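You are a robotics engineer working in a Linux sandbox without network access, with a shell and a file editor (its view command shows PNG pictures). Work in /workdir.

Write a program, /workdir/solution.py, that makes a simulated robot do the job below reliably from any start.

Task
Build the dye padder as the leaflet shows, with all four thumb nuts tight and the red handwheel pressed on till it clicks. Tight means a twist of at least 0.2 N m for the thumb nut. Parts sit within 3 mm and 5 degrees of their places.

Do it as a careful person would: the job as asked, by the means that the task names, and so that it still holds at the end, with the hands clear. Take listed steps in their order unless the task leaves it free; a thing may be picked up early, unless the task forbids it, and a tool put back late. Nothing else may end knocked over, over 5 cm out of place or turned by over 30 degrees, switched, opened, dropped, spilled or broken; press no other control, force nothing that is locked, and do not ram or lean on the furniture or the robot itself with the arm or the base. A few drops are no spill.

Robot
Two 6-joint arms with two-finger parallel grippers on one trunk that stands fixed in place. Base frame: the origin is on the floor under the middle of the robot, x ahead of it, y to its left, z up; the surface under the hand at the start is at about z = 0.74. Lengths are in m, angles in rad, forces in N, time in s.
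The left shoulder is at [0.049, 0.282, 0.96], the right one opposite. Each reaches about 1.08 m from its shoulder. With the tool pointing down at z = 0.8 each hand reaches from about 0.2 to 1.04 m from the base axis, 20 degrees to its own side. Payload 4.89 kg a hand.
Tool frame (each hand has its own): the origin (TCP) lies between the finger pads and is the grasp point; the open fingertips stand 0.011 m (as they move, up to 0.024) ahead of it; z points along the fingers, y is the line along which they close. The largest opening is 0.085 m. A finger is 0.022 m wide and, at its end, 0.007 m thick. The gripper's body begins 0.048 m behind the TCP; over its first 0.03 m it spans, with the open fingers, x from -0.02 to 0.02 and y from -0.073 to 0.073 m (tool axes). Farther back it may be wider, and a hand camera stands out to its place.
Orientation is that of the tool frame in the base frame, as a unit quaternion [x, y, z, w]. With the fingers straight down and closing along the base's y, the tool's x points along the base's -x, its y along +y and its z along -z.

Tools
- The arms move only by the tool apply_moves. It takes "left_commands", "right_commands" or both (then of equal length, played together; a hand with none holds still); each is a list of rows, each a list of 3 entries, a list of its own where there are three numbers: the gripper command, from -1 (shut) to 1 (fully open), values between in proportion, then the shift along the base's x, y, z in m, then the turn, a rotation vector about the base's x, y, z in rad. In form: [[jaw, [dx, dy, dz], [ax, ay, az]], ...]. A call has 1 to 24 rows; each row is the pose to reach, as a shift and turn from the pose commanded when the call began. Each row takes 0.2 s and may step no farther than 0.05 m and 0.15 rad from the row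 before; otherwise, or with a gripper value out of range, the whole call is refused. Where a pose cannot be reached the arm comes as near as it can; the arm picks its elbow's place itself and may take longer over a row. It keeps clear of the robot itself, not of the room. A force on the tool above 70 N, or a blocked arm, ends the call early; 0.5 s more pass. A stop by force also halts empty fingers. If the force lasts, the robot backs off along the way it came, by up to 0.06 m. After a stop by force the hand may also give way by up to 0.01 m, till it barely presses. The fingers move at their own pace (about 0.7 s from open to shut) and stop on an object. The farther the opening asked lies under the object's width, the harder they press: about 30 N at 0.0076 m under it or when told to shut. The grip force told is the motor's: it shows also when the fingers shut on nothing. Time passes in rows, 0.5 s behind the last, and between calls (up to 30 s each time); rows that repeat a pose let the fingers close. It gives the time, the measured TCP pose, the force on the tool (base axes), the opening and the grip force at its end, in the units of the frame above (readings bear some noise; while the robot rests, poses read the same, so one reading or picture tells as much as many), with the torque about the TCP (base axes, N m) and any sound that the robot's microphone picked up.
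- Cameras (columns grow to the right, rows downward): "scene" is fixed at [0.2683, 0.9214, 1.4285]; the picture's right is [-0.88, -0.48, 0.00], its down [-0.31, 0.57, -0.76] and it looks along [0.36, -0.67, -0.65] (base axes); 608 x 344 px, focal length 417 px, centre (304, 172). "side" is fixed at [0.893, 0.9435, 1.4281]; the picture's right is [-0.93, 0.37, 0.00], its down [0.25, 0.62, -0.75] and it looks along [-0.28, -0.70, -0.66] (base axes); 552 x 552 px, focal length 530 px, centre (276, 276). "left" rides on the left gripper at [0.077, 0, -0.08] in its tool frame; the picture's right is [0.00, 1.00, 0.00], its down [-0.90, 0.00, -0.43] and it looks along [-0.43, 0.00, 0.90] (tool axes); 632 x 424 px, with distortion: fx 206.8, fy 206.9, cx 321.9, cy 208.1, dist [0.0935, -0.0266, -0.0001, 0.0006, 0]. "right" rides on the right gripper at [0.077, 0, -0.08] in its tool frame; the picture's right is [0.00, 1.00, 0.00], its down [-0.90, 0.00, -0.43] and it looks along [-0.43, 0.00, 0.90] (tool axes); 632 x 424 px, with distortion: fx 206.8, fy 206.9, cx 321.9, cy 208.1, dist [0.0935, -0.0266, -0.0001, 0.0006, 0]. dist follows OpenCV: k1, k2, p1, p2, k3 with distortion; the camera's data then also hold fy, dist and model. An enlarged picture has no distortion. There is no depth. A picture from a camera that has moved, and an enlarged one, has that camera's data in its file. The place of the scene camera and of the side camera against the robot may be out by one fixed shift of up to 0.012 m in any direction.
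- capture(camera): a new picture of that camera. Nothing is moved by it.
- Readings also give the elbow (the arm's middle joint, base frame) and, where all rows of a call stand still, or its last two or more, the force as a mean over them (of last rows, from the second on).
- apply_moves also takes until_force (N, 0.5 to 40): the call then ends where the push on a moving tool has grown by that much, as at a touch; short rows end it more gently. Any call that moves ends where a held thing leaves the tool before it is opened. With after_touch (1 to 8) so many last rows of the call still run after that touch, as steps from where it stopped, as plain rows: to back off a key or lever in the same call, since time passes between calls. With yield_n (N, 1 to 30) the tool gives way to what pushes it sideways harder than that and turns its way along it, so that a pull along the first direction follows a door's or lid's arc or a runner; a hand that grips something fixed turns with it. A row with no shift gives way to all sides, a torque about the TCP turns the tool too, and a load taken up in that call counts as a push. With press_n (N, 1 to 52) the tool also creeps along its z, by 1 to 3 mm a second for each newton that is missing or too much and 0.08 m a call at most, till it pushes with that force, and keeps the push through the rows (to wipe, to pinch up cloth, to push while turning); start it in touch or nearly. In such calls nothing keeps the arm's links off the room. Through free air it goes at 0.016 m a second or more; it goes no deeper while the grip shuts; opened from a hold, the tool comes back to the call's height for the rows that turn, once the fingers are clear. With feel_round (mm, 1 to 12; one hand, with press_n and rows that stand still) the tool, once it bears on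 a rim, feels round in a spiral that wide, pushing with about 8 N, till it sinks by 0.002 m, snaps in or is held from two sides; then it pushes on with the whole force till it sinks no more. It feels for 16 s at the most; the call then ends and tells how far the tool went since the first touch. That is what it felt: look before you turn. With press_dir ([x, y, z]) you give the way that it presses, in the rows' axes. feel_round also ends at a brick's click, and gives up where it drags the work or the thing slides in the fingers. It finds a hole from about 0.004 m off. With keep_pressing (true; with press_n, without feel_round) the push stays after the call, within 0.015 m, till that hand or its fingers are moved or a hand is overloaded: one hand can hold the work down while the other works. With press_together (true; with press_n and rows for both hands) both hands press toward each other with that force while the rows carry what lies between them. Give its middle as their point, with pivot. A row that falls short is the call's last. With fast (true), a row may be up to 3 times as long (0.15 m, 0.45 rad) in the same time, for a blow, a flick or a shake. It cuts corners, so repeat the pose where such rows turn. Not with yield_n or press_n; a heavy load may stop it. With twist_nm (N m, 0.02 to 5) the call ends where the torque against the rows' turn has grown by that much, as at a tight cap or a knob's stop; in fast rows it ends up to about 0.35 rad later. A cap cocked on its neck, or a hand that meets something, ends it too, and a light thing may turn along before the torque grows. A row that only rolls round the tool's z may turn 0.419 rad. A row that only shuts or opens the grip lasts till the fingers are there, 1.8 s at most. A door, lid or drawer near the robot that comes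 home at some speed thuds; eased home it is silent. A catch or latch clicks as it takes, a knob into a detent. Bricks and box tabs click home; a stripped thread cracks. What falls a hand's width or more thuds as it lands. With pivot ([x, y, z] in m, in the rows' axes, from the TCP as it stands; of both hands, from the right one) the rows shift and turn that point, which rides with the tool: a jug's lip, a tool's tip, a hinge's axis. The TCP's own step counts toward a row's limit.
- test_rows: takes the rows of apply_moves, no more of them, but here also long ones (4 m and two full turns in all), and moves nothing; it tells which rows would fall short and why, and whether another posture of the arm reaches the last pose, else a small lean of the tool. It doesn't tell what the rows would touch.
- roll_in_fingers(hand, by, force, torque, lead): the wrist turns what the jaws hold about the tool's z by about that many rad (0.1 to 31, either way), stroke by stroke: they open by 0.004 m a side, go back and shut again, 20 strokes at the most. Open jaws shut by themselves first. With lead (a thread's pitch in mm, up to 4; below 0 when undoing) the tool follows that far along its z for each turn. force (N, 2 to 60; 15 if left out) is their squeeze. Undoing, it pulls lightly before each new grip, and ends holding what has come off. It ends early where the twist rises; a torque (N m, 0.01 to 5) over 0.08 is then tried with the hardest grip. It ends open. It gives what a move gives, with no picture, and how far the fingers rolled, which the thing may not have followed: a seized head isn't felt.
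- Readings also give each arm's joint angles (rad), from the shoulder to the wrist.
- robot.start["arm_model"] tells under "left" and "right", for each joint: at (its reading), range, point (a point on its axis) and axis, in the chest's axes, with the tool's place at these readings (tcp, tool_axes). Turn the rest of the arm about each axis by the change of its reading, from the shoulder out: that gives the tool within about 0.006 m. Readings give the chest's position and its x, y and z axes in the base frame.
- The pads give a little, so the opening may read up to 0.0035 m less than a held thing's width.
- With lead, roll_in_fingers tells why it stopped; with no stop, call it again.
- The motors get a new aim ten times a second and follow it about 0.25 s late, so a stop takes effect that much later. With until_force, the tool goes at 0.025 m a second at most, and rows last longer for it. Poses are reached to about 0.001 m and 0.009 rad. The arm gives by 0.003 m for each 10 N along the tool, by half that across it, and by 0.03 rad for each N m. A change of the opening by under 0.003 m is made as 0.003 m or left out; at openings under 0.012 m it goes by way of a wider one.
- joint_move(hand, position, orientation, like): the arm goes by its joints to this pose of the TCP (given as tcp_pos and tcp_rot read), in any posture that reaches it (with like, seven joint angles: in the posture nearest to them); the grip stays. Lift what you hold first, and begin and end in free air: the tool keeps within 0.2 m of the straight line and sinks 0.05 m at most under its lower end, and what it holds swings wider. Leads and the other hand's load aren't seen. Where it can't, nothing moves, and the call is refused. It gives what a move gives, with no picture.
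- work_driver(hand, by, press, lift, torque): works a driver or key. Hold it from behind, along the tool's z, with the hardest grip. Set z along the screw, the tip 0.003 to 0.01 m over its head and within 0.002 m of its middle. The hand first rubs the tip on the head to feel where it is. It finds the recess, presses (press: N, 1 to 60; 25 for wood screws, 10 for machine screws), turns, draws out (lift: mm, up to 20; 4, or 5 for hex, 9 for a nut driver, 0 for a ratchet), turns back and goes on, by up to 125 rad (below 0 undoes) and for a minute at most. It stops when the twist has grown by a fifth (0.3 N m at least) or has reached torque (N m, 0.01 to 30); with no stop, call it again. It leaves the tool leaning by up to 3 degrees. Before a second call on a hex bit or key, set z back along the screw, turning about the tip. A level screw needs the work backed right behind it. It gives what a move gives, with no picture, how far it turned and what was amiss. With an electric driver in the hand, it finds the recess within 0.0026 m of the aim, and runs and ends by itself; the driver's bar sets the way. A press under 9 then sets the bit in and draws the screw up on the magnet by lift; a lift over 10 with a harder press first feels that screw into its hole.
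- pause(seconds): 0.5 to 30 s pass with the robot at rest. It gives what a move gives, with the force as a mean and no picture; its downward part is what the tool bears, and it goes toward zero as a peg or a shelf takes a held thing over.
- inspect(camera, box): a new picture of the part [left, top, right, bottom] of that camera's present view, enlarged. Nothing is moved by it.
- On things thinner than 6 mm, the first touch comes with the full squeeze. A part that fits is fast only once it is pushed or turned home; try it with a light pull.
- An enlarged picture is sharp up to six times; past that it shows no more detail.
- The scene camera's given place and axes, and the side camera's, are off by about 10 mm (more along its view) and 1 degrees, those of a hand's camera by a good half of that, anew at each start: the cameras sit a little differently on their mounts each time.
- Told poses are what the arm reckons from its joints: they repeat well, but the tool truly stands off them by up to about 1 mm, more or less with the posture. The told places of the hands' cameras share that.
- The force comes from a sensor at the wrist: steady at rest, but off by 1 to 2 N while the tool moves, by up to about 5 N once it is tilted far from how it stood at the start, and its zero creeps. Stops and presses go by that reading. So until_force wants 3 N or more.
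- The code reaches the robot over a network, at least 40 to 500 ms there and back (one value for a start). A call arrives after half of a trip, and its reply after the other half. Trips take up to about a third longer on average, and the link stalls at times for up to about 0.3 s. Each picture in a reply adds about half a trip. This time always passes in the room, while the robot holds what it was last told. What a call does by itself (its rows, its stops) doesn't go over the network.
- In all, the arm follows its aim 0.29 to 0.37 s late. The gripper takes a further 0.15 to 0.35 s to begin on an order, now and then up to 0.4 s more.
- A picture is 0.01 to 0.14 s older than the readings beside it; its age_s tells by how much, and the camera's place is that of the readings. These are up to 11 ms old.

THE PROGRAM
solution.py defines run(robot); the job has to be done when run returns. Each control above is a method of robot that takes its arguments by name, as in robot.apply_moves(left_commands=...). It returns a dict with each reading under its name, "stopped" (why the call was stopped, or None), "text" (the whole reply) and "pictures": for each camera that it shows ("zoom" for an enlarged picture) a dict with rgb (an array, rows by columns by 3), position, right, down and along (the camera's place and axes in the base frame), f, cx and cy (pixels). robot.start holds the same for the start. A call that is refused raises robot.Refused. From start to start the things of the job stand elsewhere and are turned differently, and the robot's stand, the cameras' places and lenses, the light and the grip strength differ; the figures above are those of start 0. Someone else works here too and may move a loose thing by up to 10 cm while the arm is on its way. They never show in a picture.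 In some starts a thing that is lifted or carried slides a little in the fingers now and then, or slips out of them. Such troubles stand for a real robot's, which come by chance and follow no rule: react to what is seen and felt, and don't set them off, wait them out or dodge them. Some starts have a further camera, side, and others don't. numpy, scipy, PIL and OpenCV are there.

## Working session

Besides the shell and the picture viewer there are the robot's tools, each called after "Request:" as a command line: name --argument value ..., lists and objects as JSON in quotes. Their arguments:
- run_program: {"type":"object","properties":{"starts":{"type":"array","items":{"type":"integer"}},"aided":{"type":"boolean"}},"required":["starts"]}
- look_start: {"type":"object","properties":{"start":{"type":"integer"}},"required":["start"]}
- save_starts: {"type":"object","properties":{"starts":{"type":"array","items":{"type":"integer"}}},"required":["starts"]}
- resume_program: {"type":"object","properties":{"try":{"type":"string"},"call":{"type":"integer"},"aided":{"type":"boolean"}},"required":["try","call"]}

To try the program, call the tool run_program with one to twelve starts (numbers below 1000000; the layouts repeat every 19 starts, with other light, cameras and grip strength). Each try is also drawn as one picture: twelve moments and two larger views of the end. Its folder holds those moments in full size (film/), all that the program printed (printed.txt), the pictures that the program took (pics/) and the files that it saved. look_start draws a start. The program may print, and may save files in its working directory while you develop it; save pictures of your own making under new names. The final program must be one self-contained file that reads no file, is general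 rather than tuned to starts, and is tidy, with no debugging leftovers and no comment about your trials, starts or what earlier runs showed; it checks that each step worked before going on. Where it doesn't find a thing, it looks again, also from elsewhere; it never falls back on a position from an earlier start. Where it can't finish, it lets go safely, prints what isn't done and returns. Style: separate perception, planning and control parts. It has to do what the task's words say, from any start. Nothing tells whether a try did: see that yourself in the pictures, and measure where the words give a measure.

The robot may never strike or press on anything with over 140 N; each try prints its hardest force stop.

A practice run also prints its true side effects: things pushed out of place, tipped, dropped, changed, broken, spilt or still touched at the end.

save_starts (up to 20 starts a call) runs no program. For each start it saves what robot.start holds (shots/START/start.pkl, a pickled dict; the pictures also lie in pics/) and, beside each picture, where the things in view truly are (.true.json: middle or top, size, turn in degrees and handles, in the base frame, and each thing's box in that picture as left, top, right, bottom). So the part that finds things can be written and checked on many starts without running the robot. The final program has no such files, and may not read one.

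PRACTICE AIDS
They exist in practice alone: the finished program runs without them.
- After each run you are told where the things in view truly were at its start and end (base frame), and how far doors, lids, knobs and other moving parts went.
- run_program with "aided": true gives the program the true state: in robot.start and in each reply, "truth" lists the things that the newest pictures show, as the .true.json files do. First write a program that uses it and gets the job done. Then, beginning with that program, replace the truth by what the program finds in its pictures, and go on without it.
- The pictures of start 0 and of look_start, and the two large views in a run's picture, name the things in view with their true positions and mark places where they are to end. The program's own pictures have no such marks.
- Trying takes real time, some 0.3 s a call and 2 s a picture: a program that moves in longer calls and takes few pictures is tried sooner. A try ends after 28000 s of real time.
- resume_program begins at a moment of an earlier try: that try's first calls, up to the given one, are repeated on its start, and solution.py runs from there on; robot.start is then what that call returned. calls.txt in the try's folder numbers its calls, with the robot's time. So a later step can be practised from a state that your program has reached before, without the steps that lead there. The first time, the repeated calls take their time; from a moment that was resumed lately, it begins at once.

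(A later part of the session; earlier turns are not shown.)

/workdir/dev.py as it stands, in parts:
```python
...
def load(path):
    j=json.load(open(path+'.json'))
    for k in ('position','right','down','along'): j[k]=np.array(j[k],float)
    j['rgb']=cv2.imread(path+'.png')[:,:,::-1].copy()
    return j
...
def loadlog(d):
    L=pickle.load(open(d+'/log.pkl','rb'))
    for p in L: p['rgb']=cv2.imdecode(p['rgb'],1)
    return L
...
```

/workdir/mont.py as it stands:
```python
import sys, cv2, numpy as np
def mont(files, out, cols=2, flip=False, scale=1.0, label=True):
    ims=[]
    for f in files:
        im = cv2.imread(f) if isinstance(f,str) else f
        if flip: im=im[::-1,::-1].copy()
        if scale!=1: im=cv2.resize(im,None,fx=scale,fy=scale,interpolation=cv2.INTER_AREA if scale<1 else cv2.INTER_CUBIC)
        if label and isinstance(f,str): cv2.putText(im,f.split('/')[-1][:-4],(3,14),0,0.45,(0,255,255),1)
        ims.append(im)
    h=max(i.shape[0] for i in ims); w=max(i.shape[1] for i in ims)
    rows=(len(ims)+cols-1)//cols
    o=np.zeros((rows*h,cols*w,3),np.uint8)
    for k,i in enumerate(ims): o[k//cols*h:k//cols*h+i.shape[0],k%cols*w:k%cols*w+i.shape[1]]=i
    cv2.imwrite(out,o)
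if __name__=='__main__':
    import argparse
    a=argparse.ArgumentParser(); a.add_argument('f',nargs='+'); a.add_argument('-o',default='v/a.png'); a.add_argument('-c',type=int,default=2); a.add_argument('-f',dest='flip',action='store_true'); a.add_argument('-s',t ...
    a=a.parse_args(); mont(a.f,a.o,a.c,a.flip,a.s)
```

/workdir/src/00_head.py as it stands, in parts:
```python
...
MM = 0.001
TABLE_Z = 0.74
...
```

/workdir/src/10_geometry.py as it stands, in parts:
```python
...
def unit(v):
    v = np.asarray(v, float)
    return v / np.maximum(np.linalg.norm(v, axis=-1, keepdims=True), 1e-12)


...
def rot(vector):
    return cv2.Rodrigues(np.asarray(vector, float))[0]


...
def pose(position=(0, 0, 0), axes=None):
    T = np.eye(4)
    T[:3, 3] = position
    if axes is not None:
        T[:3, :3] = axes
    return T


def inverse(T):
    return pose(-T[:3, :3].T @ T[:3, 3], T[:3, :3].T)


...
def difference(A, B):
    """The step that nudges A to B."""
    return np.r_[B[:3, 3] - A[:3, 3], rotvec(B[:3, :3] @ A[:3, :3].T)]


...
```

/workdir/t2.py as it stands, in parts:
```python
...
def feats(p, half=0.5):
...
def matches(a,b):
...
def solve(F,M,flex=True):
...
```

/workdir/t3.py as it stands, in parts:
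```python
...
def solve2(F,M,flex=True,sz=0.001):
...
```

Request:
run_program --starts '[0,1,2,3,4,5,6,7,8,9]'

```text
start 0: the program ran to its end; ended at 120 s after 96 calls; force stops 0; side effects: none; picture: runs/008_start0/film.png
truly, at the start (base frame, m): padder base middle [0.585, 0.237, 0.81], turned 58.0 degrees; dye trough middle [0.829, 0.609, 0.759], turned 177.0 degrees; dip bar middle [0.746, 0.461, 0.754], turned 90.0 degrees; bottom bearing block middle [0.791, 0.095, 0.75], turned -91.0 degrees; bottom bearing block middle [0.666, -0.198, 0.766], turned -144.0 degrees; double bearing block middle [0.755, -0.04, 0.768], turned -113.0 degrees; double bearing block middle [0.768, -0.089, 0.768], turned -90.0 degrees; cap bearing block middle [0.768, -0.139, 0.757], turned -90.0 degrees; cap bearing block middle [0.768, -0.189, 0.757], turned -90.0 degrees; black roller middle [0.638, 0.54, 0.77], turned -180.0 degrees; orange roller middle [0.571, 0.55, 0.77], turned -180.0 degrees; spring buffer middle [0.723, 0.061, 0.758], turned 73.0 degrees; spring buffer middle [0.558, 0.06, 0.758], turned 127.0 degrees; spring buffer middle [0.627, 0.049, 0.758], turned -85.0 degrees; spring buffer middle [0.78, 0.009, 0.758], turned -158.0 degrees; thumb nut middle [0.552, -0.036, 0.755], turned 74.0 degrees
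truly, at the end (base frame, m): padder base middle [0.585, 0.237, 0.81], turned 58.0 degrees; dye trough middle [0.829, 0.609, 0.759], turned 177.0 degrees; dip bar middle [0.746, 0.461, 0.754], turned 90.0 degrees; bottom bearing block middle [0.791, 0.095, 0.75], turned -91.0 degrees; bottom bearing block middle [0.666, -0.198, 0.766], turned -144.0 degrees; double bearing block middle [0.755, -0.04, 0.768], turned -113.0 degrees; double bearing block middle [0.768, -0.089, 0.768], turned -90.0 degrees; cap bearing block middle [0.768, -0.139, 0.757], turned -90.0 degrees; cap bearing block middle [0.768, -0.189, 0.757], turned -90.0 degrees; black roller middle [0.638, 0.54, 0.77], turned -180.0 degrees; orange roller middle [0.571, 0.55, 0.77], turned -180.0 degrees; spring buffer middle [0.723, 0.061, 0.758], turned 73.0 degrees; spring buffer middle [0.558, 0.06, 0.758], turned 127.0 degrees; spring buffer middle [0.627, 0.049, 0.758], turned -85.0 degrees; spring buffer middle [0.78, 0.009, 0.758], turned -158.0 degrees; thumb nut middle [0.552, -0.036, 0.755], turned 74.0 degrees

start 1: the program ran to its end; ended at 104 s after 96 calls; force stops 0; side effects: none; picture: runs/008_start1/film.png
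truly, at the start (base frame, m): padder base middle [0.626, 0.236, 0.81], turned -91.0 degrees; dye trough middle [0.76, 0.654, 0.759], turned -135.0 degrees; dip bar middle [0.703, 0.441, 0.754], turned 96.0 degrees; bottom bearing block middle [0.496, 0.064, 0.758], turned 125.0 degrees; bottom bearing block middle [0.721, -0.005, 0.766], turned -87.0 degrees; double bearing block middle [0.724, -0.055, 0.768], turned -87.0 degrees; double bearing block middle [0.726, -0.105, 0.768], turned -87.0 degrees; cap bearing block middle [0.621, -0.188, 0.758], turned -11.0 degrees; cap bearing block middle [0.731, -0.205, 0.757], turned -87.0 degrees; black roller middle [0.588, 0.508, 0.77], turned -174.0 degrees; orange roller middle [0.521, 0.511, 0.77], turned -174.0 degrees; spring buffer middle [0.485, -0.136, 0.749], turned -88.0 degrees; spring buffer middle [0.575, -0.106, 0.758], turned 42.0 degrees; spring buffer middle [0.631, 0.045, 0.758], turned -39.0 degrees; spring buffer middle [0.529, -0.067, 0.758], turned -105.0 degrees; thumb nut middle [0.633, -0.004, 0.755], turned 117.0 degrees
truly, at the end (base frame, m): padder base middle [0.626, 0.236, 0.81], turned -91.0 degrees; dye trough middle [0.76, 0.654, 0.759], turned -135.0 degrees; dip bar middle [0.703, 0.441, 0.754], turned 96.0 degrees; bottom bearing block middle [0.496, 0.064, 0.758], turned 125.0 degrees; bottom bearing block middle [0.721, -0.005, 0.766], turned -87.0 degrees; double bearing block middle [0.724, -0.055, 0.768], turned -87.0 degrees; double bearing block middle [0.726, -0.105, 0.768], turned -87.0 degrees; cap bearing block middle [0.621, -0.188, 0.758], turned -11.0 degrees; cap bearing block middle [0.731, -0.205, 0.757], turned -87.0 degrees; black roller middle [0.588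, 0.508, 0.77], turned -174.0 degrees; orange roller middle [0.521, 0.511, 0.77], turned -174.0 degrees; spring buffer middle [0.485, -0.136, 0.749], turned -88.0 degrees; spring buffer middle [0.575, -0.106, 0.758], turned 42.0 degrees; spring buffer middle [0.631, 0.045, 0.758], turned -39.0 degrees; spring buffer middle [0.529, -0.067, 0.758], turned -105.0 degrees; thumb nut middle [0.633, -0.004, 0.755], turned 117.0 degrees

start 2: the program ran to its end; ended at 120 s after 96 calls; force stops 0; side effects: none; picture: runs/008_start2/film.png
truly, at the start (base frame, m): padder base middle [0.586, 0.287, 0.81], turned 127.0 degrees; dye trough middle [0.778, 0.677, 0.76], turned -179.0 degrees; dip bar middle [0.746, 0.511, 0.754], turned 90.0 degrees; bottom bearing block middle [0.768, 0.105, 0.766], turned -90.0 degrees; bottom bearing block middle [0.768, 0.055, 0.766], turned -90.0 degrees; double bearing block middle [0.768, 0.005, 0.768], turned -90.0 degrees; double bearing block middle [0.768, -0.045, 0.768], turned -90.0 degrees; cap bearing block middle [0.768, -0.095, 0.757], turned -90.0 degrees; cap bearing block middle [0.689, -0.184, 0.75], turned -86.0 degrees; black roller middle [0.639, 0.589, 0.77], turned -180.0 degrees; orange roller middle [0.572, 0.6, 0.77], turned -180.0 degrees; spring buffer middle [0.65, -0.067, 0.758], turned -144.0 degrees; spring buffer middle [0.602, 0.078, 0.758], turned -117.0 degrees; spring buffer middle [0.534, -0.001, 0.749], turned 91.0 degrees; spring buffer middle [0.704, -0.051, 0.758], turned -173.0 degrees; thumb nut middle [0.668, 0.085, 0.755], turned -90.0 degrees
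truly, at the end (base frame, m): padder base middle [0.586, 0.287, 0.81], turned 127.0 degrees; dye trough middle [0.778, 0.677, 0.76], turned -179.0 degrees; dip bar middle [0.746, 0.511, 0.754], turned 90.0 degrees; bottom bearing block middle [0.768, 0.105, 0.766], turned -90.0 degrees; bottom bearing block middle [0.768, 0.055, 0.766], turned -90.0 degrees; double bearing block middle [0.768, 0.005, 0.768], turned -90.0 degrees; double bearing block middle [0.768, -0.045, 0.768], turned -90.0 degrees; cap bearing block middle [0.768, -0.095, 0.757], turned -90.0 degrees; cap bearing block middle [0.689, -0.184, 0.75], turned -86.0 degrees; black roller middle [0.639, 0.589, 0.77], turned -180.0 degrees; orange roller middle [0.572, 0.6, 0.77], turned -180.0 degrees; spring buffer middle [0.65, -0.067, 0.758], turned -144.0 degrees; spring buffer middle [0.602, 0.078, 0.758], turned -117.0 degrees; spring buffer middle [0.534, -0.001, 0.749], turned 91.0 degrees; spring buffer middle [0.704, -0.051, 0.758], turned -173.0 degrees; thumb nut middle [0.668, 0.085, 0.755], turned -90.0 degrees

start 3: the program ran to its end; ended at 104 s after 96 calls; force stops 0; side effects: none; picture: runs/008_start3/film.png
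truly, at the start (base frame, m): padder base middle [0.607, 0.27, 0.81], turned -21.0 degrees; dye trough middle [0.789, 0.646, 0.76], turned 87.0 degrees; dip bar middle [0.761, 0.458, 0.754], turned 89.0 degrees; bottom bearing block middle [0.757, 0.068, 0.766], turned -86.0 degrees; bottom bearing block middle [0.791, 0.0, 0.766], turned -18.0 degrees; double bearing block middle [0.621, -0.132, 0.768], turned -11.0 degrees; double bearing block middle [0.556, -0.075, 0.768], turned -168.0 degrees; cap bearing block middle [0.748, -0.104, 0.757], turned 164.0 degrees; cap bearing block middle [0.784, -0.224, 0.75], turned -88.0 degrees; black roller middle [0.654, 0.538, 0.77], turned 179.0 degrees; orange roller middle [0.587, 0.549, 0.77], turned 179.0 degrees; spring buffer middle [0.542, 0.055, 0.758], turned -176.0 degrees; spring buffer middle [0.679, 0.07, 0.758], turned 39.0 degrees; spring buffer middle [0.621, -0.058, 0.758], turned -41.0 degrees; spring buffer middle [0.804, -0.07, 0.758], turned -14.0 degrees; thumb nut middle [0.617, 0.082, 0.75], turned 172.0 degrees
truly, at the end (base frame, m): padder base middle [0.607, 0.27, 0.81], turned -21.0 degrees; dye trough middle [0.789, 0.646, 0.76], turned 87.0 degrees; dip bar middle [0.761, 0.458, 0.754], turned 89.0 degrees; bottom bearing block middle [0.757, 0.068, 0.766], turned -86.0 degrees; bottom bearing block middle [0.791, 0.0, 0.766], turned -18.0 degrees; double bearing block middle [0.621, -0.132, 0.768], turned -11.0 degrees; double bearing block middle [0.556, -0.075, 0.768], turned -168.0 degrees; cap bearing block middle [0.748, -0.104, 0.757], turned 164.0 degrees; cap bearing block middle [0.784, -0.224, 0.75], turned -88.0 degrees; black roller middle [0.654, 0.538, 0.77], turned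 179.0 degrees; orange roller middle [0.587, 0.549, 0.77], turned 179.0 degrees; spring buffer middle [0.542, 0.055, 0.758], turned -176.0 degrees; spring buffer middle [0.679, 0.07, 0.758], turned 39.0 degrees; spring buffer middle [0.621, -0.058, 0.758], turned -41.0 degrees; spring buffer middle [0.804, -0.07, 0.758], turned -14.0 degrees; thumb nut middle [0.617, 0.082, 0.75], turned 172.0 degrees

start 4: the program ran to its end; ended at 142 s after 96 calls; force stops 0; side effects: none; picture: runs/008_start4/film.png
truly, at the start (base frame, m): padder base middle [0.812, 0.305, 0.81], turned -98.0 degrees; dye trough middle [0.899, 0.677, 0.76], turned -58.0 degrees; dip bar middle [0.846, 0.503, 0.754], turned 96.0 degrees; bottom bearing block middle [0.884, 0.129, 0.766], turned 21.0 degrees; bottom bearing block middle [0.876, 0.065, 0.766], turned -89.0 degrees; double bearing block middle [0.877, 0.015, 0.768], turned -89.0 degrees; double bearing block middle [0.878, -0.035, 0.768], turned -89.0 degrees; cap bearing block middle [0.88, -0.085, 0.757], turned -89.0 degrees; cap bearing block middle [0.881, -0.135, 0.757], turned -89.0 degrees; black roller middle [0.732, 0.571, 0.77], turned -174.0 degrees; orange roller middle [0.664, 0.575, 0.77], turned -174.0 degrees; spring buffer middle [0.752, 0.034, 0.758], turned -149.0 degrees; spring buffer middle [0.642, 0.125, 0.75], turned 171.0 degrees; spring buffer middle [0.667, 0.001, 0.758], turned 94.0 degrees; spring buffer middle [0.828, 0.099, 0.758], turned -149.0 degrees; thumb nut middle [0.804, 0.019, 0.755], turned -71.0 degrees
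truly, at the end (base frame, m): padder base middle [0.812, 0.305, 0.81], turned -98.0 degrees; dye trough middle [0.899, 0.677, 0.76], turned -58.0 degrees; dip bar middle [0.846, 0.503, 0.754], turned 96.0 degrees; bottom bearing block middle [0.884, 0.129, 0.766], turned 21.0 degrees; bottom bearing block middle [0.876, 0.065, 0.766], turned -89.0 degrees; double bearing block middle [0.877, 0.015, 0.768], turned -89.0 degrees; double bearing block middle [0.878, -0.035, 0.768], turned -89.0 degrees; cap bearing block middle [0.88, -0.085, 0.757], turned -89.0 degrees; cap bearing block middle [0.881, -0.135, 0.757], turned -89.0 degrees; black roller middle [0.732, 0.571, 0.77], turned -174.0 degrees; orange roller middle [0.664, 0.575, 0.77], turned -174.0 degrees; spring buffer middle [0.752, 0.034, 0.758], turned -149.0 degrees; spring buffer middle [0.642, 0.125, 0.75], turned 171.0 degrees; spring buffer middle [0.667, 0.001, 0.758], turned 94.0 degrees; spring buffer middle [0.828, 0.099, 0.758], turned -149.0 degrees; thumb nut middle [0.804, 0.019, 0.755], turned -71.0 degrees

start 5: the program ran to its end; ended at 112 s after 96 calls; force stops 0; side effects: none; picture: runs/008_start5/film.png
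truly, at the start (base frame, m): padder base middle [0.721, 0.337, 0.81], turned -174.0 degrees; dye trough middle [0.783, 0.626, 0.76], turned -89.0 degrees; dip bar middle [0.738, 0.509, 0.754], turned 89.0 degrees; bottom bearing block middle [0.768, 0.105, 0.766], turned -90.0 degrees; bottom bearing block middle [0.768, 0.055, 0.766], turned -90.0 degrees; double bearing block middle [0.768, 0.005, 0.768], turned -90.0 degrees; double bearing block middle [0.794, -0.096, 0.768], turned 164.0 degrees; cap bearing block middle [0.684, -0.095, 0.757], turned -96.0 degrees; cap bearing block middle [0.731, -0.172, 0.755], turned 17.0 degrees; black roller middle [0.633, 0.59, 0.77], turned 179.0 degrees; orange roller middle [0.566, 0.602, 0.77], turned 179.0 degrees; spring buffer middle [0.581, -0.047, 0.758], turned 166.0 degrees; spring buffer middle [0.602, 0.091, 0.758], turned -176.0 degrees; spring buffer middle [0.693, 0.142, 0.749], turned 1.0 degrees; spring buffer middle [0.531, -0.005, 0.749], turned 92.0 degrees; thumb nut middle [0.697, 0.064, 0.755], turned 42.0 degrees
truly, at the end (base frame, m): padder base middle [0.721, 0.337, 0.81], turned -174.0 degrees; dye trough middle [0.783, 0.626, 0.76], turned -89.0 degrees; dip bar middle [0.738, 0.509, 0.754], turned 89.0 degrees; bottom bearing block middle [0.768, 0.105, 0.766], turned -90.0 degrees; bottom bearing block middle [0.768, 0.055, 0.766], turned -90.0 degrees; double bearing block middle [0.768, 0.005, 0.768], turned -90.0 degrees; double bearing block middle [0.794, -0.096, 0.768], turned 164.0 degrees; cap bearing block middle [0.684, -0.095, 0.757], turned -96.0 degrees; cap bearing block middle [0.731, -0.172, 0.755], turned 17.0 degrees; black roller middle [0.633, 0.59, 0.77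], turned 179.0 degrees; orange roller middle [0.566, 0.602, 0.77], turned 179.0 degrees; spring buffer middle [0.581, -0.047, 0.758], turned 166.0 degrees; spring buffer middle [0.602, 0.091, 0.758], turned -176.0 degrees; spring buffer middle [0.693, 0.142, 0.749], turned 1.0 degrees; spring buffer middle [0.531, -0.005, 0.749], turned 92.0 degrees; thumb nut middle [0.697, 0.064, 0.755], turned 42.0 degrees

start 6: the program ran to its end; ended at 122 s after 96 calls; force stops 0; side effects: none; picture: runs/008_start6/film.png
truly, at the start (base frame, m): padder base middle [0.711, 0.261, 0.81], turned -18.0 degrees; dye trough middle [0.817, 0.618, 0.759], turned -99.0 degrees; dip bar middle [0.747, 0.456, 0.754], turned 92.0 degrees; bottom bearing block middle [0.768, 0.055, 0.766], turned -90.0 degrees; bottom bearing block middle [0.768, 0.005, 0.766], turned -90.0 degrees; double bearing block middle [0.768, -0.045, 0.768], turned -90.0 degrees; double bearing block middle [0.768, -0.095, 0.768], turned -90.0 degrees; cap bearing block middle [0.768, -0.145, 0.757], turned -90.0 degrees; cap bearing block middle [0.768, -0.195, 0.757], turned -90.0 degrees; black roller middle [0.636, 0.53, 0.77], turned -178.0 degrees; orange roller middle [0.569, 0.538, 0.77], turned -178.0 degrees; spring buffer middle [0.633, 0.091, 0.749], turned -4.0 degrees; spring buffer middle [0.694, 0.089, 0.749], turned -178.0 degrees; spring buffer middle [0.613, 0.028, 0.758], turned 92.0 degrees; spring buffer middle [0.551, -0.077, 0.758], turned -134.0 degrees; thumb nut middle [0.572, -0.01, 0.755], turned -35.0 degrees
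truly, at the end (base frame, m): padder base middle [0.711, 0.261, 0.81], turned -18.0 degrees; dye trough middle [0.817, 0.618, 0.759], turned -99.0 degrees; dip bar middle [0.747, 0.456, 0.754], turned 92.0 degrees; bottom bearing block middle [0.768, 0.055, 0.766], turned -90.0 degrees; bottom bearing block middle [0.768, 0.005, 0.766], turned -90.0 degrees; double bearing block middle [0.768, -0.045, 0.768], turned -90.0 degrees; double bearing block middle [0.768, -0.095, 0.768], turned -90.0 degrees; cap bearing block middle [0.768, -0.145, 0.757], turned -90.0 degrees; cap bearing block middle [0.768, -0.195, 0.757], turned -90.0 degrees; black roller middle [0.636, 0.53, 0.77], turned -178.0 degrees; orange roller middle [0.569, 0.538, 0.77], turned -178.0 degrees; spring buffer middle [0.633, 0.091, 0.749], turned -4.0 degrees; spring buffer middle [0.694, 0.089, 0.749], turned -178.0 degrees; spring buffer middle [0.613, 0.028, 0.758], turned 92.0 degrees; spring buffer middle [0.551, -0.077, 0.758], turned -134.0 degrees; thumb nut middle [0.572, -0.01, 0.755], turned -35.0 degrees

start 7: the program ran to its end; ended at 103 s after 96 calls; force stops 0; side effects: none; picture: runs/008_start7/film.png
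truly, at the start (base frame, m): padder base middle [0.595, 0.257, 0.81], turned -33.0 degrees; dye trough middle [0.77, 0.663, 0.76], turned -165.0 degrees; dip bar middle [0.696, 0.461, 0.754], turned 90.0 degrees; bottom bearing block middle [0.718, 0.055, 0.766], turned -90.0 degrees; bottom bearing block middle [0.718, 0.005, 0.766], turned -90.0 degrees; double bearing block middle [0.718, -0.045, 0.768], turned -90.0 degrees; double bearing block middle [0.63, -0.078, 0.768], turned -176.0 degrees; cap bearing block middle [0.718, -0.145, 0.757], turned -90.0 degrees; cap bearing block middle [0.718, -0.195, 0.757], turned -90.0 degrees; black roller middle [0.589, 0.539, 0.77], turned 180.0 degrees; orange roller middle [0.522, 0.55, 0.77], turned -180.0 degrees; spring buffer middle [0.528, 0.092, 0.749], turned 6.0 degrees; spring buffer middle [0.477, 0.01, 0.749], turned -85.0 degrees; spring buffer middle [0.523, -0.096, 0.758], turned 79.0 degrees; spring buffer middle [0.474, -0.112, 0.749], turned -84.0 degrees; thumb nut middle [0.598, 0.065, 0.755], turned 127.0 degrees
truly, at the end (base frame, m): padder base middle [0.595, 0.257, 0.81], turned -33.0 degrees; dye trough middle [0.77, 0.663, 0.76], turned -165.0 degrees; dip bar middle [0.696, 0.461, 0.754], turned 90.0 degrees; bottom bearing block middle [0.718, 0.055, 0.766], turned -90.0 degrees; bottom bearing block middle [0.718, 0.005, 0.766], turned -90.0 degrees; double bearing block middle [0.718, -0.045, 0.768], turned -90.0 degrees; double bearing block middle [0.63, -0.078, 0.768], turned -176.0 degrees; cap bearing block middle [0.718, -0.145, 0.757], turned -90.0 degrees; cap bearing block middle [0.718, -0.195, 0.757], turned -90.0 degrees; black roller middle [0.589, 0.539, 0.77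], turned 180.0 degrees; orange roller middle [0.522, 0.55, 0.77], turned -180.0 degrees; spring buffer middle [0.528, 0.092, 0.749], turned 6.0 degrees; spring buffer middle [0.477, 0.01, 0.749], turned -85.0 degrees; spring buffer middle [0.523, -0.096, 0.758], turned 79.0 degrees; spring buffer middle [0.474, -0.112, 0.749], turned -84.0 degrees; thumb nut middle [0.598, 0.065, 0.755], turned 127.0 degrees

start 8: the program ran to its end; ended at 115 s after 96 calls; force stops 0; side effects: none; picture: runs/008_start8/film.png
truly, at the start (base frame, m): padder base middle [0.639, 0.256, 0.81], turned -148.0 degrees; dye trough middle [0.875, 0.589, 0.76], turned 141.0 degrees; dip bar middle [0.846, 0.461, 0.754], turned 90.0 degrees; bottom bearing block middle [0.832, 0.079, 0.765], turned 155.0 degrees; bottom bearing block middle [0.901, 0.001, 0.766], turned -84.0 degrees; double bearing block middle [0.818, -0.032, 0.768], turned -172.0 degrees; double bearing block middle [0.868, -0.095, 0.768], turned -90.0 degrees; cap bearing block middle [0.928, -0.135, 0.755], turned 100.0 degrees; cap bearing block middle [0.903, -0.22, 0.755], turned 60.0 degrees; black roller middle [0.739, 0.539, 0.77], turned -180.0 degrees; orange roller middle [0.672, 0.55, 0.77], turned 180.0 degrees; spring buffer middle [0.773, -0.085, 0.758], turned 111.0 degrees; spring buffer middle [0.661, -0.106, 0.758], turned 83.0 degrees; spring buffer middle [0.739, -0.008, 0.758], turned 17.0 degrees; spring buffer middle [0.756, -0.192, 0.758], turned -67.0 degrees; thumb nut middle [0.725, 0.046, 0.755], turned 147.0 degrees
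truly, at the end (base frame, m): padder base middle [0.639, 0.256, 0.81], turned -148.0 degrees; dye trough middle [0.875, 0.589, 0.76], turned 141.0 degrees; dip bar middle [0.846, 0.461, 0.754], turned 90.0 degrees; bottom bearing block middle [0.832, 0.079, 0.765], turned 155.0 degrees; bottom bearing block middle [0.901, 0.001, 0.766], turned -84.0 degrees; double bearing block middle [0.818, -0.032, 0.768], turned -172.0 degrees; double bearing block middle [0.868, -0.095, 0.768], turned -90.0 degrees; cap bearing block middle [0.928, -0.135, 0.755], turned 100.0 degrees; cap bearing block middle [0.903, -0.22, 0.755], turned 60.0 degrees; black roller middle [0.739, 0.539, 0.77], turned -180.0 degrees; orange roller middle [0.672, 0.55, 0.77], turned 180.0 degrees; spring buffer middle [0.773, -0.085, 0.758], turned 111.0 degrees; spring buffer middle [0.661, -0.106, 0.758], turned 83.0 degrees; spring buffer middle [0.739, -0.008, 0.758], turned 17.0 degrees; spring buffer middle [0.756, -0.192, 0.758], turned -67.0 degrees; thumb nut middle [0.725, 0.046, 0.755], turned 147.0 degrees

start 9: the program ran to its end; ended at 106 s after 96 calls; force stops 0; side effects: none; picture: runs/008_start9/film.png
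truly, at the start (base frame, m): padder base middle [0.749, 0.171, 0.81], turned 152.0 degrees; dye trough middle [0.808, 0.56, 0.76], turned 11.0 degrees; dip bar middle [0.804, 0.381, 0.754], turned 93.0 degrees; bottom bearing block middle [0.835, 0.002, 0.766], turned -93.0 degrees; bottom bearing block middle [0.832, -0.048, 0.766], turned -93.0 degrees; double bearing block middle [0.829, -0.098, 0.768], turned -93.0 degrees; double bearing block middle [0.826, -0.148, 0.768], turned -93.0 degrees; cap bearing block middle [0.682, -0.037, 0.757], turned -164.0 degrees; cap bearing block middle [0.82, -0.247, 0.757], turned -93.0 degrees; black roller middle [0.693, 0.455, 0.77], turned -177.0 degrees; orange roller middle [0.626, 0.462, 0.77], turned -177.0 degrees; spring buffer middle [0.598, -0.067, 0.749], turned -99.0 degrees; spring buffer middle [0.685, -0.132, 0.758], turned -178.0 degrees; spring buffer middle [0.625, -0.033, 0.758], turned 4.0 degrees; spring buffer middle [0.625, -0.125, 0.758], turned 97.0 degrees; thumb nut middle [0.66, -0.17, 0.755], turned -172.0 degrees
truly, at the end (base frame, m): padder base middle [0.749, 0.171, 0.81], turned 152.0 degrees; dye trough middle [0.808, 0.56, 0.76], turned 11.0 degrees; dip bar middle [0.804, 0.381, 0.754], turned 93.0 degrees; bottom bearing block middle [0.835, 0.002, 0.766], turned -93.0 degrees; bottom bearing block middle [0.832, -0.048, 0.766], turned -93.0 degrees; double bearing block middle [0.829, -0.098, 0.768], turned -93.0 degrees; double bearing block middle [0.826, -0.148, 0.768], turned -93.0 degrees; cap bearing block middle [0.682, -0.037, 0.757], turned -164.0 degrees; cap bearing block middle [0.82, -0.247, 0.757], turned -93.0 degrees; black roller middle [0.693, 0.455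, 0.77], turned -177.0 degrees; orange roller middle [0.626, 0.462, 0.77], turned -177.0 degrees; spring buffer middle [0.598, -0.067, 0.749], turned -99.0 degrees; spring buffer middle [0.685, -0.132, 0.758], turned -178.0 degrees; spring buffer middle [0.625, -0.033, 0.758], turned 4.0 degrees; spring buffer middle [0.625, -0.125, 0.758], turned 97.0 degrees; thumb nut middle [0.66, -0.17, 0.755], turned -172.0 degrees
```

```bash
cd /workdir && cat > t7.py <<'EOF'
from dev import *
from mont import mont
L=loadlog('runs/008_start0')
S=[p for p in L if p['tag']=='survey']
print(len(S),S[0]['f'],S[0]['cx'],S[0]['cy'])
mont([p['rgb'][::-1,::-1,::-1].copy() for p in S[1::2]][:15],'v/a.png',4,scale=.62)
EOF
python3 t7.py
```

```text
30 394.3 316.1 374.4
```

View /workdir/v/a.png

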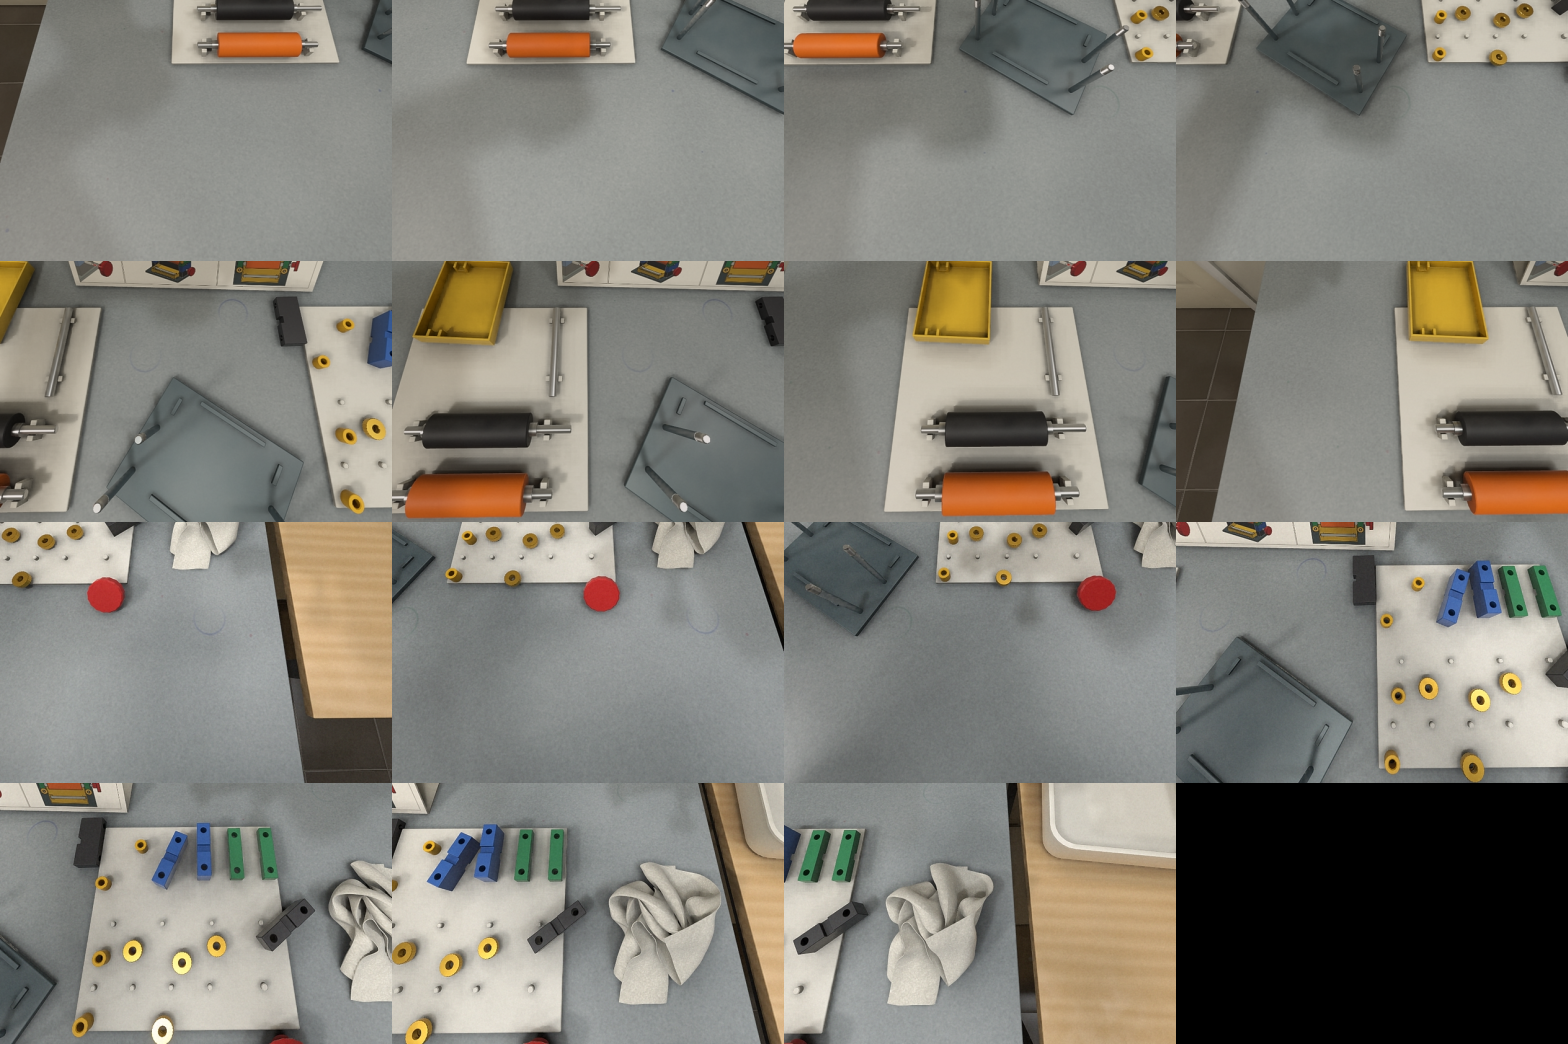

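```bash
cd /workdir && cat > src/30_pictures.py <<'EOF'


# ---------------------------------------------------------------------------------------------
# Perception: pictures and the hand cameras' true mounts
# ---------------------------------------------------------------------------------------------

class Picture:
    """An enlarged, undistorted picture of a hand camera."""

    def __init__(self, data, mount, opening):
        self.rgb = data["rgb"]
        self.f = data["f"]
        self.lens = np.array([[self.f, 0, data["cx"] - 0.5], [0, self.f, data["cy"] - 0.5], [0, 0, 1]])
        axes = Rotation.from_matrix(np.c_[data["right"], data["down"], data["along"]]).as_matrix()
        self.tool = pose(data["position"], axes) @ inverse(CAMERA_MOUNT)
        self.opening = opening
        self.camera = self.tool @ mount
        self.eye = self.camera[:3, 3]
        self.matrix = self.lens @ inverse(self.camera)[:3]
        self.size = self.rgb.shape[1::-1]

    def project(self, points):
        q = points @ self.matrix[:, :3].T + self.matrix[:, 3]
        return q[..., :2] / np.maximum(q[..., 2:], 1e-3)

    def covers(self, pixels, margin=0):
        return np.all((pixels >= margin) & (pixels <= np.subtract(self.size, 1 + margin)), axis=-1)

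    def rays(self, pixels):
        return unit(np.c_[pixels, np.ones(len(pixels))] @ np.linalg.inv(self.matrix[:, :3]).T)

    def plan_view(self, image, corner, cell, shape):
        """An image of this picture, laid on the level plane through corner: rows go along x, columns along y."""
        to_pixels = self.matrix @ np.array([[0, cell, corner[0]], [cell, 0, corner[1]], [0, 0, corner[2]], [0, 0, 1]])
        return cv2.warpPerspective(image, to_pixels, shape[::-1], flags=cv2.INTER_LINEAR | cv2.WARP_INVERSE_MAP,
                                   borderMode=cv2.BORDER_REPLICATE), \
            cv2.warpPerspective(np.ones(image.shape[:2], np.uint8), to_pixels, shape[::-1],
                                flags=cv2.INTER_NEAREST | cv2.WARP_INVERSE_MAP) > 0


def grain(image, fine, coarse):
    """The fine pattern of an image, without its shading."""
    grey = np.log(cv2.cvtColor(image, cv2.COLOR_RGB2GRAY).astype(np.float32) + 20)
    return cv2.GaussianBlur(grey, (0, 0), fine) - cv2.GaussianBlur(grey, (0, 0), coarse)


def match_patches(first, second, half=20, reach=26):
    """Places in one plan view and the places where they are found again in another."""
    (a, a_seen), (b, b_seen) = first, second
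    a_seen = ndimage.minimum_filter(a_seen, 2 * half + 9, mode="constant")
    b_seen = ndimage.minimum_filter(b_seen, 2 * half + 29, mode="constant")
    wide, pairs = half + reach, []
    for i, j in itertools.product(range(wide, len(a) - wide, 24), repeat=2):
        if not (a_seen[i, j] and b_seen[i, j]):
            continue
        likeness = cv2.matchTemplate(b[i - wide:i + wide + 1, j - wide:j + wide + 1],
                                     a[i - half:i + half + 1, j - half:j + half + 1], cv2.TM_CCOEFF_NORMED)
        _, best, _, (col, row) = cv2.minMaxLoc(likeness)
        if best < 0.45 or min(row, col) < 3 or max(row, col) > 2 * reach - 3:
            continue
        q = likeness[row - 1:row + 2, col - 1:col + 2]
        mixed = (q[2, 2] + q[0, 0] - q[0, 2] - q[2, 0]) / 4
        bend = -np.array([[q[2, 1] + q[0, 1] - 2 * best, mixed], [mixed, q[1, 2] + q[1, 0] - 2 * best]])
        weak, strong = np.linalg.eigvalsh(bend)
        if weak > 0.25 * strong:
            rest = np.linalg.solve(bend, [(q[2, 1] - q[0, 1]) / 2, (q[1, 2] - q[1, 0]) / 2])
            pairs.append([[i, j], [i + row - reach + rest[0], j + col - reach + rest[1]]])
    return np.array(pairs, float).reshape(-1, 2, 2)


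def find_mount(pictures, middle):
    """The camera's place on the tool at which the table's grain falls alike in all pictures, or None."""
    cell, count = 0.7 * MM, 760
    corner = np.r_[middle[:2] - cell * count / 2, TABLE_Z]
    views = [p.plan_view(p.rgb, corner, cell, (count, count)) for p in pictures]
    views = [(grain(image, 1, 8), seen) for image, seen in views]
    owners, rays = [], []
    for pair in itertools.combinations(range(len(pictures)), 2):
        spots = corner + np.insert(match_patches(views[pair[0]], views[pair[1]]) * cell, 2, 0, axis=2)
        rays.append(np.stack([(spots[:, k] - pictures[n].eye) @ pictures[n].camera[:3, :3]
                              for k, n in enumerate(pair)], axis=1))
        owners += [pair] * len(spots)
    if len(owners) < 300:
        return None
    rays, owners = np.concatenate(rays), np.array(owners)
    told = np.array([p.camera for p in pictures])

    def gaps(x):
        cameras = (told @ pose(x[:3], rot(x[3:6])))[owners]
        ways, eyes = np.einsum("nkij,nkj->nki", cameras[..., :3, :3], rays), cameras[..., :3, 3]
        spots = eyes + ways * (TABLE_Z + x[6] - eyes[..., 2:]) / ways[..., 2:]
        return (spots[:, 0] - spots[:, 1])[:, :2]

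    x, leeway = np.zeros(7), np.r_[[0.01] * 3, [0.02] * 3, 0.001]
    for scale in np.array([8, 4, 2, 1, 0.6, 0.4, 0.4]) * MM:
        weight = 1 / (1 + (gaps(x) ** 2).sum(1, keepdims=True) / scale ** 2) / (0.004)
        x = least_squares(lambda x: np.r_[(gaps(x) * weight).ravel(), x / leeway], x, x_scale=MM, max_nfev=4).x
    if np.sum(np.linalg.norm(gaps(x), axis=1) < 0.6 * MM) < 250:
        return None
    return inverse(pictures[0].tool) @ told[0] @ pose(x[:3], rot(x[3:6]))
EOF
cat > lib.py <<'EOF'
import glob, time, pickle, json, sys
from mont import mont
import numpy as np, cv2
def _load(g, upto='99'):
    for f in sorted(glob.glob('/workdir/src/[0-9]*.py')):
        if f.split('/')[-1][:2] <= upto: exec(compile(open(f).read(), f, 'exec'), g)
_load(globals())
np.set_printoptions(precision=2, suppress=True, linewidth=200)
def loadlog(d):
    L = pickle.load(open(d + '/log.pkl', 'rb'))
    for p in L: p['rgb'] = cv2.imdecode(p['rgb'], 1)
    return L
def truth(s):
    return json.load(open(f'/workdir/shots/{s % 19}/pics/000_scene.true.json'))['things']
EOF
cat > src/20_robot.py <<'EOF'
CAMERA_MOUNT = pose([0.077, 0, -0.08], np.array([[0, 1, 0], [-0.9026, 0, -0.4305], [-0.4305, 0, 0.9026]]).T)
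EOF
cat > t7.py <<'EOF'
from lib import *
import t3
cal={}
for s in range(10):
    L=loadlog(f'runs/008_start{s}')
    for h in ('left','right'):
        t=time.time()
        P=[p for p in L if p['tag']=='cal' and p['hand']==h]
        M=find_mount([Picture(p,CAMERA_MOUNT,0.085) for p in P],np.array([0.44,0.38 if h=='left' else -0.22]))
        t=time.time()-t
        F=[t3.feats(p) for p in P]; n=len(F)
        x,k,N,med=t3.solve2(F,{(i,j):t3.matches(F[i],F[j]) for i in range(n) for j in range(i+1,n)},True)
        d=difference(np.eye(4),inverse(CAMERA_MOUNT)@M)*1000
        print(s,h,d,'flex-this',x[:6]*1000-d,k,N,'%.2f z%.2f'%(med,x[6]*1000),'%.1fs'%t)
        cal[s,h]=M
pickle.dump(cal,open('cal008.pkl','wb'))
EOF
python3 t7.py
```

```text
0 left [ 3.37  5.57  5.57  7.24 -6.93 -0.72] flex-this [-0.22 -0.11 -0.25 -0.5   0.57 -0.12] 4355 4405 0.07 z0.67 1.0s
0 right [-6.07 -1.24  5.95 -3.61 -5.08  6.67] flex-this [-0.12 -0.12 -0.08 -0.42  0.33  1.29] 4349 4403 0.12 z-0.08 1.0s
1 left [-1.06 -1.4   0.31 -0.61  4.03 -2.91] flex-this [ 0.47  0.55 -0.2   1.66 -1.13 -0.15] 4652 4725 0.08 z0.77 0.9s
1 right [ 1.4   3.68 -4.17 -5.54  3.82  1.65] flex-this [-0.34 -0.39 -0.35 -1.43  0.94  0.53] 4166 4383 0.07 z-0.40 1.0s
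2 left [-1.4  -2.17 -5.52  1.75 -5.15  3.3 ] flex-this [-0.34 -0.31 -0.1  -1.1   1.17  0.71] 3976 4122 0.08 z0.99 0.9s
2 right [-5.15 -3.78 -5.11  5.78 -1.76  1.83] flex-this [-0.23 -0.24 -0.06 -0.94  0.74 -1.93] 4234 4292 0.09 z-0.50 0.9s
3 left [ 3.87  0.66  2.07 -1.04 -1.04 -3.  ] flex-this [ 0.01 -0.42  0.52 -1.42 -0.05 -0.44] 4386 4454 0.14 z0.52 0.9s
3 right [ 5.37 -2.81  3.49  7.22 -0.69 -6.9 ] flex-this [-0.62  0.14  0.03  0.36  2.17  0.68] 4435 4473 0.12 z-0.40 0.9s
4 left [ 0.03 -3.7   0.44  0.33 -7.43  1.22] flex-this [ 0.15  0.1  -0.25  0.18 -0.44 -0.51] 2421 2526 0.12 z0.19 0.9s
4 right [-3.64 -0.12  6.57 11.13 -4.03 -6.24] flex-this [ 0.3   0.25  0.12  0.84 -0.92 -0.85] 2506 2631 0.07 z-0.71 0.8s
5 left [-2.87 11.33  5.9  -6.66 -0.17 -2.72] flex-this [ 0.43  0.04  0.67  0.4  -1.38 -0.45] 2816 2851 0.14 z1.01 0.8s
5 right [-5.86 -3.14  0.04  7.54  3.48 -3.28] flex-this [ 0.24 -0.09 -0.22 -0.57 -0.39 -0.79] 4178 4224 0.13 z-0.24 0.9s
6 left [ 4.2  -0.79  4.15  7.57 -5.87 -4.46] flex-this [ 0.28  0.16  0.28  0.55 -0.9  -0.31] 4449 4496 0.11 z0.86 0.9s
6 right [ -4.62   1.78  -8.27   0.35  -7.24 -10.49] flex-this [ 0.75 -0.37 -0.75 -1.38 -2.31 -0.56] 4195 4256 0.07 z-0.52 1.0s
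7 left [ 5.99  3.86  2.75 -3.93  0.55 -9.16] flex-this [-0.13  0.18 -0.3   0.5   0.48  0.48] 4320 4478 0.09 z0.69 0.9s
7 right [  0.91  -0.11  -0.28   4.58 -11.41  -4.12] flex-this [-0.17 -0.31  0.13 -0.87  0.48  1.45] 4301 4569 0.09 z-0.39 0.9s
8 left [-6.76  0.09 12.93  0.49 -5.83 -0.33] flex-this [-0.05 -0.09 -0.27 -0.37  0.08  0.28] 2463 2581 0.07 z0.69 0.8s
8 right [ 7.64 -2.87  6.61 11.66  4.39 -2.28] flex-this [-0.08  0.03 -0.07  0.07  0.35  1.49] 2271 2372 0.10 z-0.94 0.8s
9 left [-7.64 -3.22  7.49 -9.07  2.4  -2.99] flex-this [-0.08  0.41 -0.41  1.21  0.17 -0.1 ] 3863 3903 0.09 z0.79 0.9s
9 right [-4.57  1.87  9.03  2.13 -3.16 13.82] flex-this [ 0.6   0.38  0.    1.57 -1.67 -0.01] 3804 3836 0.08 z-0.46 0.9s
```

```bash
cd /workdir && cat > t7.py <<'EOF'
from lib import *
cal=pickle.load(open('cal008.pkl','rb'))
def survey(s): return [Picture(p,cal[s,p['hand']],0.085) for p in loadlog(f'runs/008_start{s}') if p['tag']=='survey']
def stereo(a,b,cell=1.25*MM):
    if a.eye[1]>b.eye[1]: a,b=b,a
    corner=np.r_[a.eye[0]-0.15,a.eye[1]-0.45,TABLE_Z]; shape=(int(0.45/cell),int(0.95/cell))
    V=[p.plan_view(p.rgb,corner,cell,shape) for p in (a,b)]
    G=[np.clip(128+grain(v[0],0.7,6)*900,0,255).astype(np.uint8) for v in V]
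    sg=cv2.StereoSGBM_create(-64,192,7,P1=8*49,P2=64*49,disp12MaxDiff=1,preFilterCap=31,uniquenessRatio=12,speckleWindowSize=60,speckleRange=1,mode=cv2.STEREO_SGBM_MODE_SGBM_3WAY)
    d=sg.compute(G[0],G[1])/16.
    i,j=np.nonzero((d>-64)&V[0][1]); dd=d[i,j]; jb=np.clip(np.round(j-dd).astype(int),0,shape[1]-1); ok=V[1][1][i,jb]&(dd>-60)
    i,j,dd=i[ok],j[ok],dd[ok]
    P=corner+np.c_[i,j,0*i]*cell; B=b.eye[1]-a.eye[1]; k=dd*cell/(B+dd*cell)
    return P+(a.eye-P)*k[:,None]
def hmap(pts,cell=0.004):
    H=[]
    for X in pts:
        h=np.full((225,375),-1.0); ij=np.floor((X[:,:2]-[0.15,-0.6])/cell).astype(int); ok=(ij>=0).all(1)&(ij<h.shape).all(1)
        np.maximum.at(h,tuple(ij[ok].T),X[ok,2]); h[h<0]=np.nan; H.append(h)
    H=np.array(H); n=(~np.isnan(H)).sum(0); S=-np.sort(-np.nan_to_num(H,nan=-1),axis=0)
    return np.take_along_axis(S,np.maximum(n//2,1)[None],0)[0]
if __name__=='__main__':
  ims=[]
  for s in (0,4,5,8):
    S=survey(s); t=time.time()
    pts=[stereo(a,b) for a,b in zip(S,S[1:]) if abs(a.eye[0]-b.eye[0])<0.01 and abs(a.eye[1]-b.eye[1])<0.12]
    h=hmap(pts); print(time.time()-t,len(pts),h.max())
    v=np.sign(h-0.74)*np.sqrt(abs(h-0.74)/0.2); im=cv2.applyColorMap(np.clip(40+v*215,0,255).astype(np.uint8),cv2.COLORMAP_TURBO); im[h<0]=128
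    ims.append(im[::-1,::-1].copy())
  mont(ims,'v/a.png',2,scale=2)
EOF
python3 t7.py
```

```text
1.485624074935913 26 0.8614382064775019
1.4275736808776855 26 0.86567871733754
1.4033164978027344 26 0.8958763534547216
1.3852391242980957 26 0.8692332667686418
```

View /workdir/v/a.png

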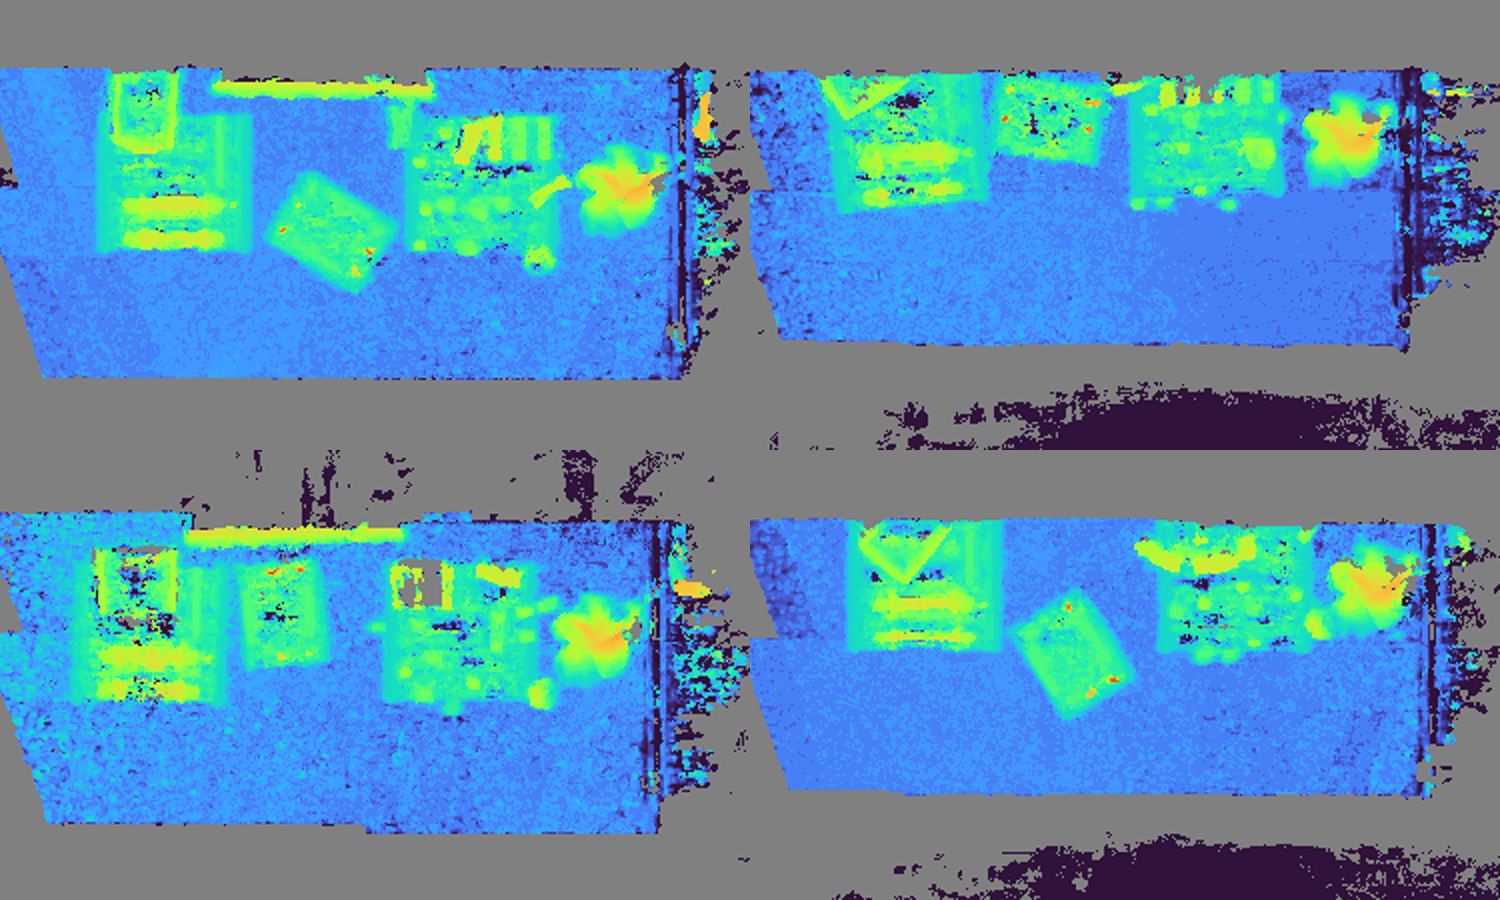

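```bash
cd /workdir && cat > t8.py <<'EOF'
from lib import *
from dev import campose, rect
cal=pickle.load(open('cal007.pkl','rb'))
L=loadlog('runs/007_start2')
ims=[p['rgb'][:,:,::-1] for p in L if p['tag']=='part'][:6]+[p['rgb'][:,:,::-1] for p in L if p['tag'] in('trough',)][:2]+[p['rgb'][:,:,::-1] for p in L if p['tag'] in('base',)][1:2]
ims=[np.clip(255*(i/255.)**.75,0,255).astype(np.uint8) for i in ims]
mont(ims,'v/a.png',3)
for s in (0,2,7): print(s,[(p['tag']) for p in loadlog(f'runs/007_start{s}')][28:])
EOF
python3 t8.py
```

```text
0 ['trough', 'roller', 'base', 'base', 'base', 'part', 'part', 'part', 'wheel', 'wheel', 'wheel', 'wheel']
2 ['trough', 'roller', 'base', 'base', 'base', 'part', 'part', 'part', 'wheel', 'wheel']
7 ['trough', 'trough', 'roller', 'roller', 'base', 'base', 'base', 'part', 'part', 'part', 'part', 'part', 'part', 'part', 'wheel', 'wheel', 'wheel', 'wheel']
```

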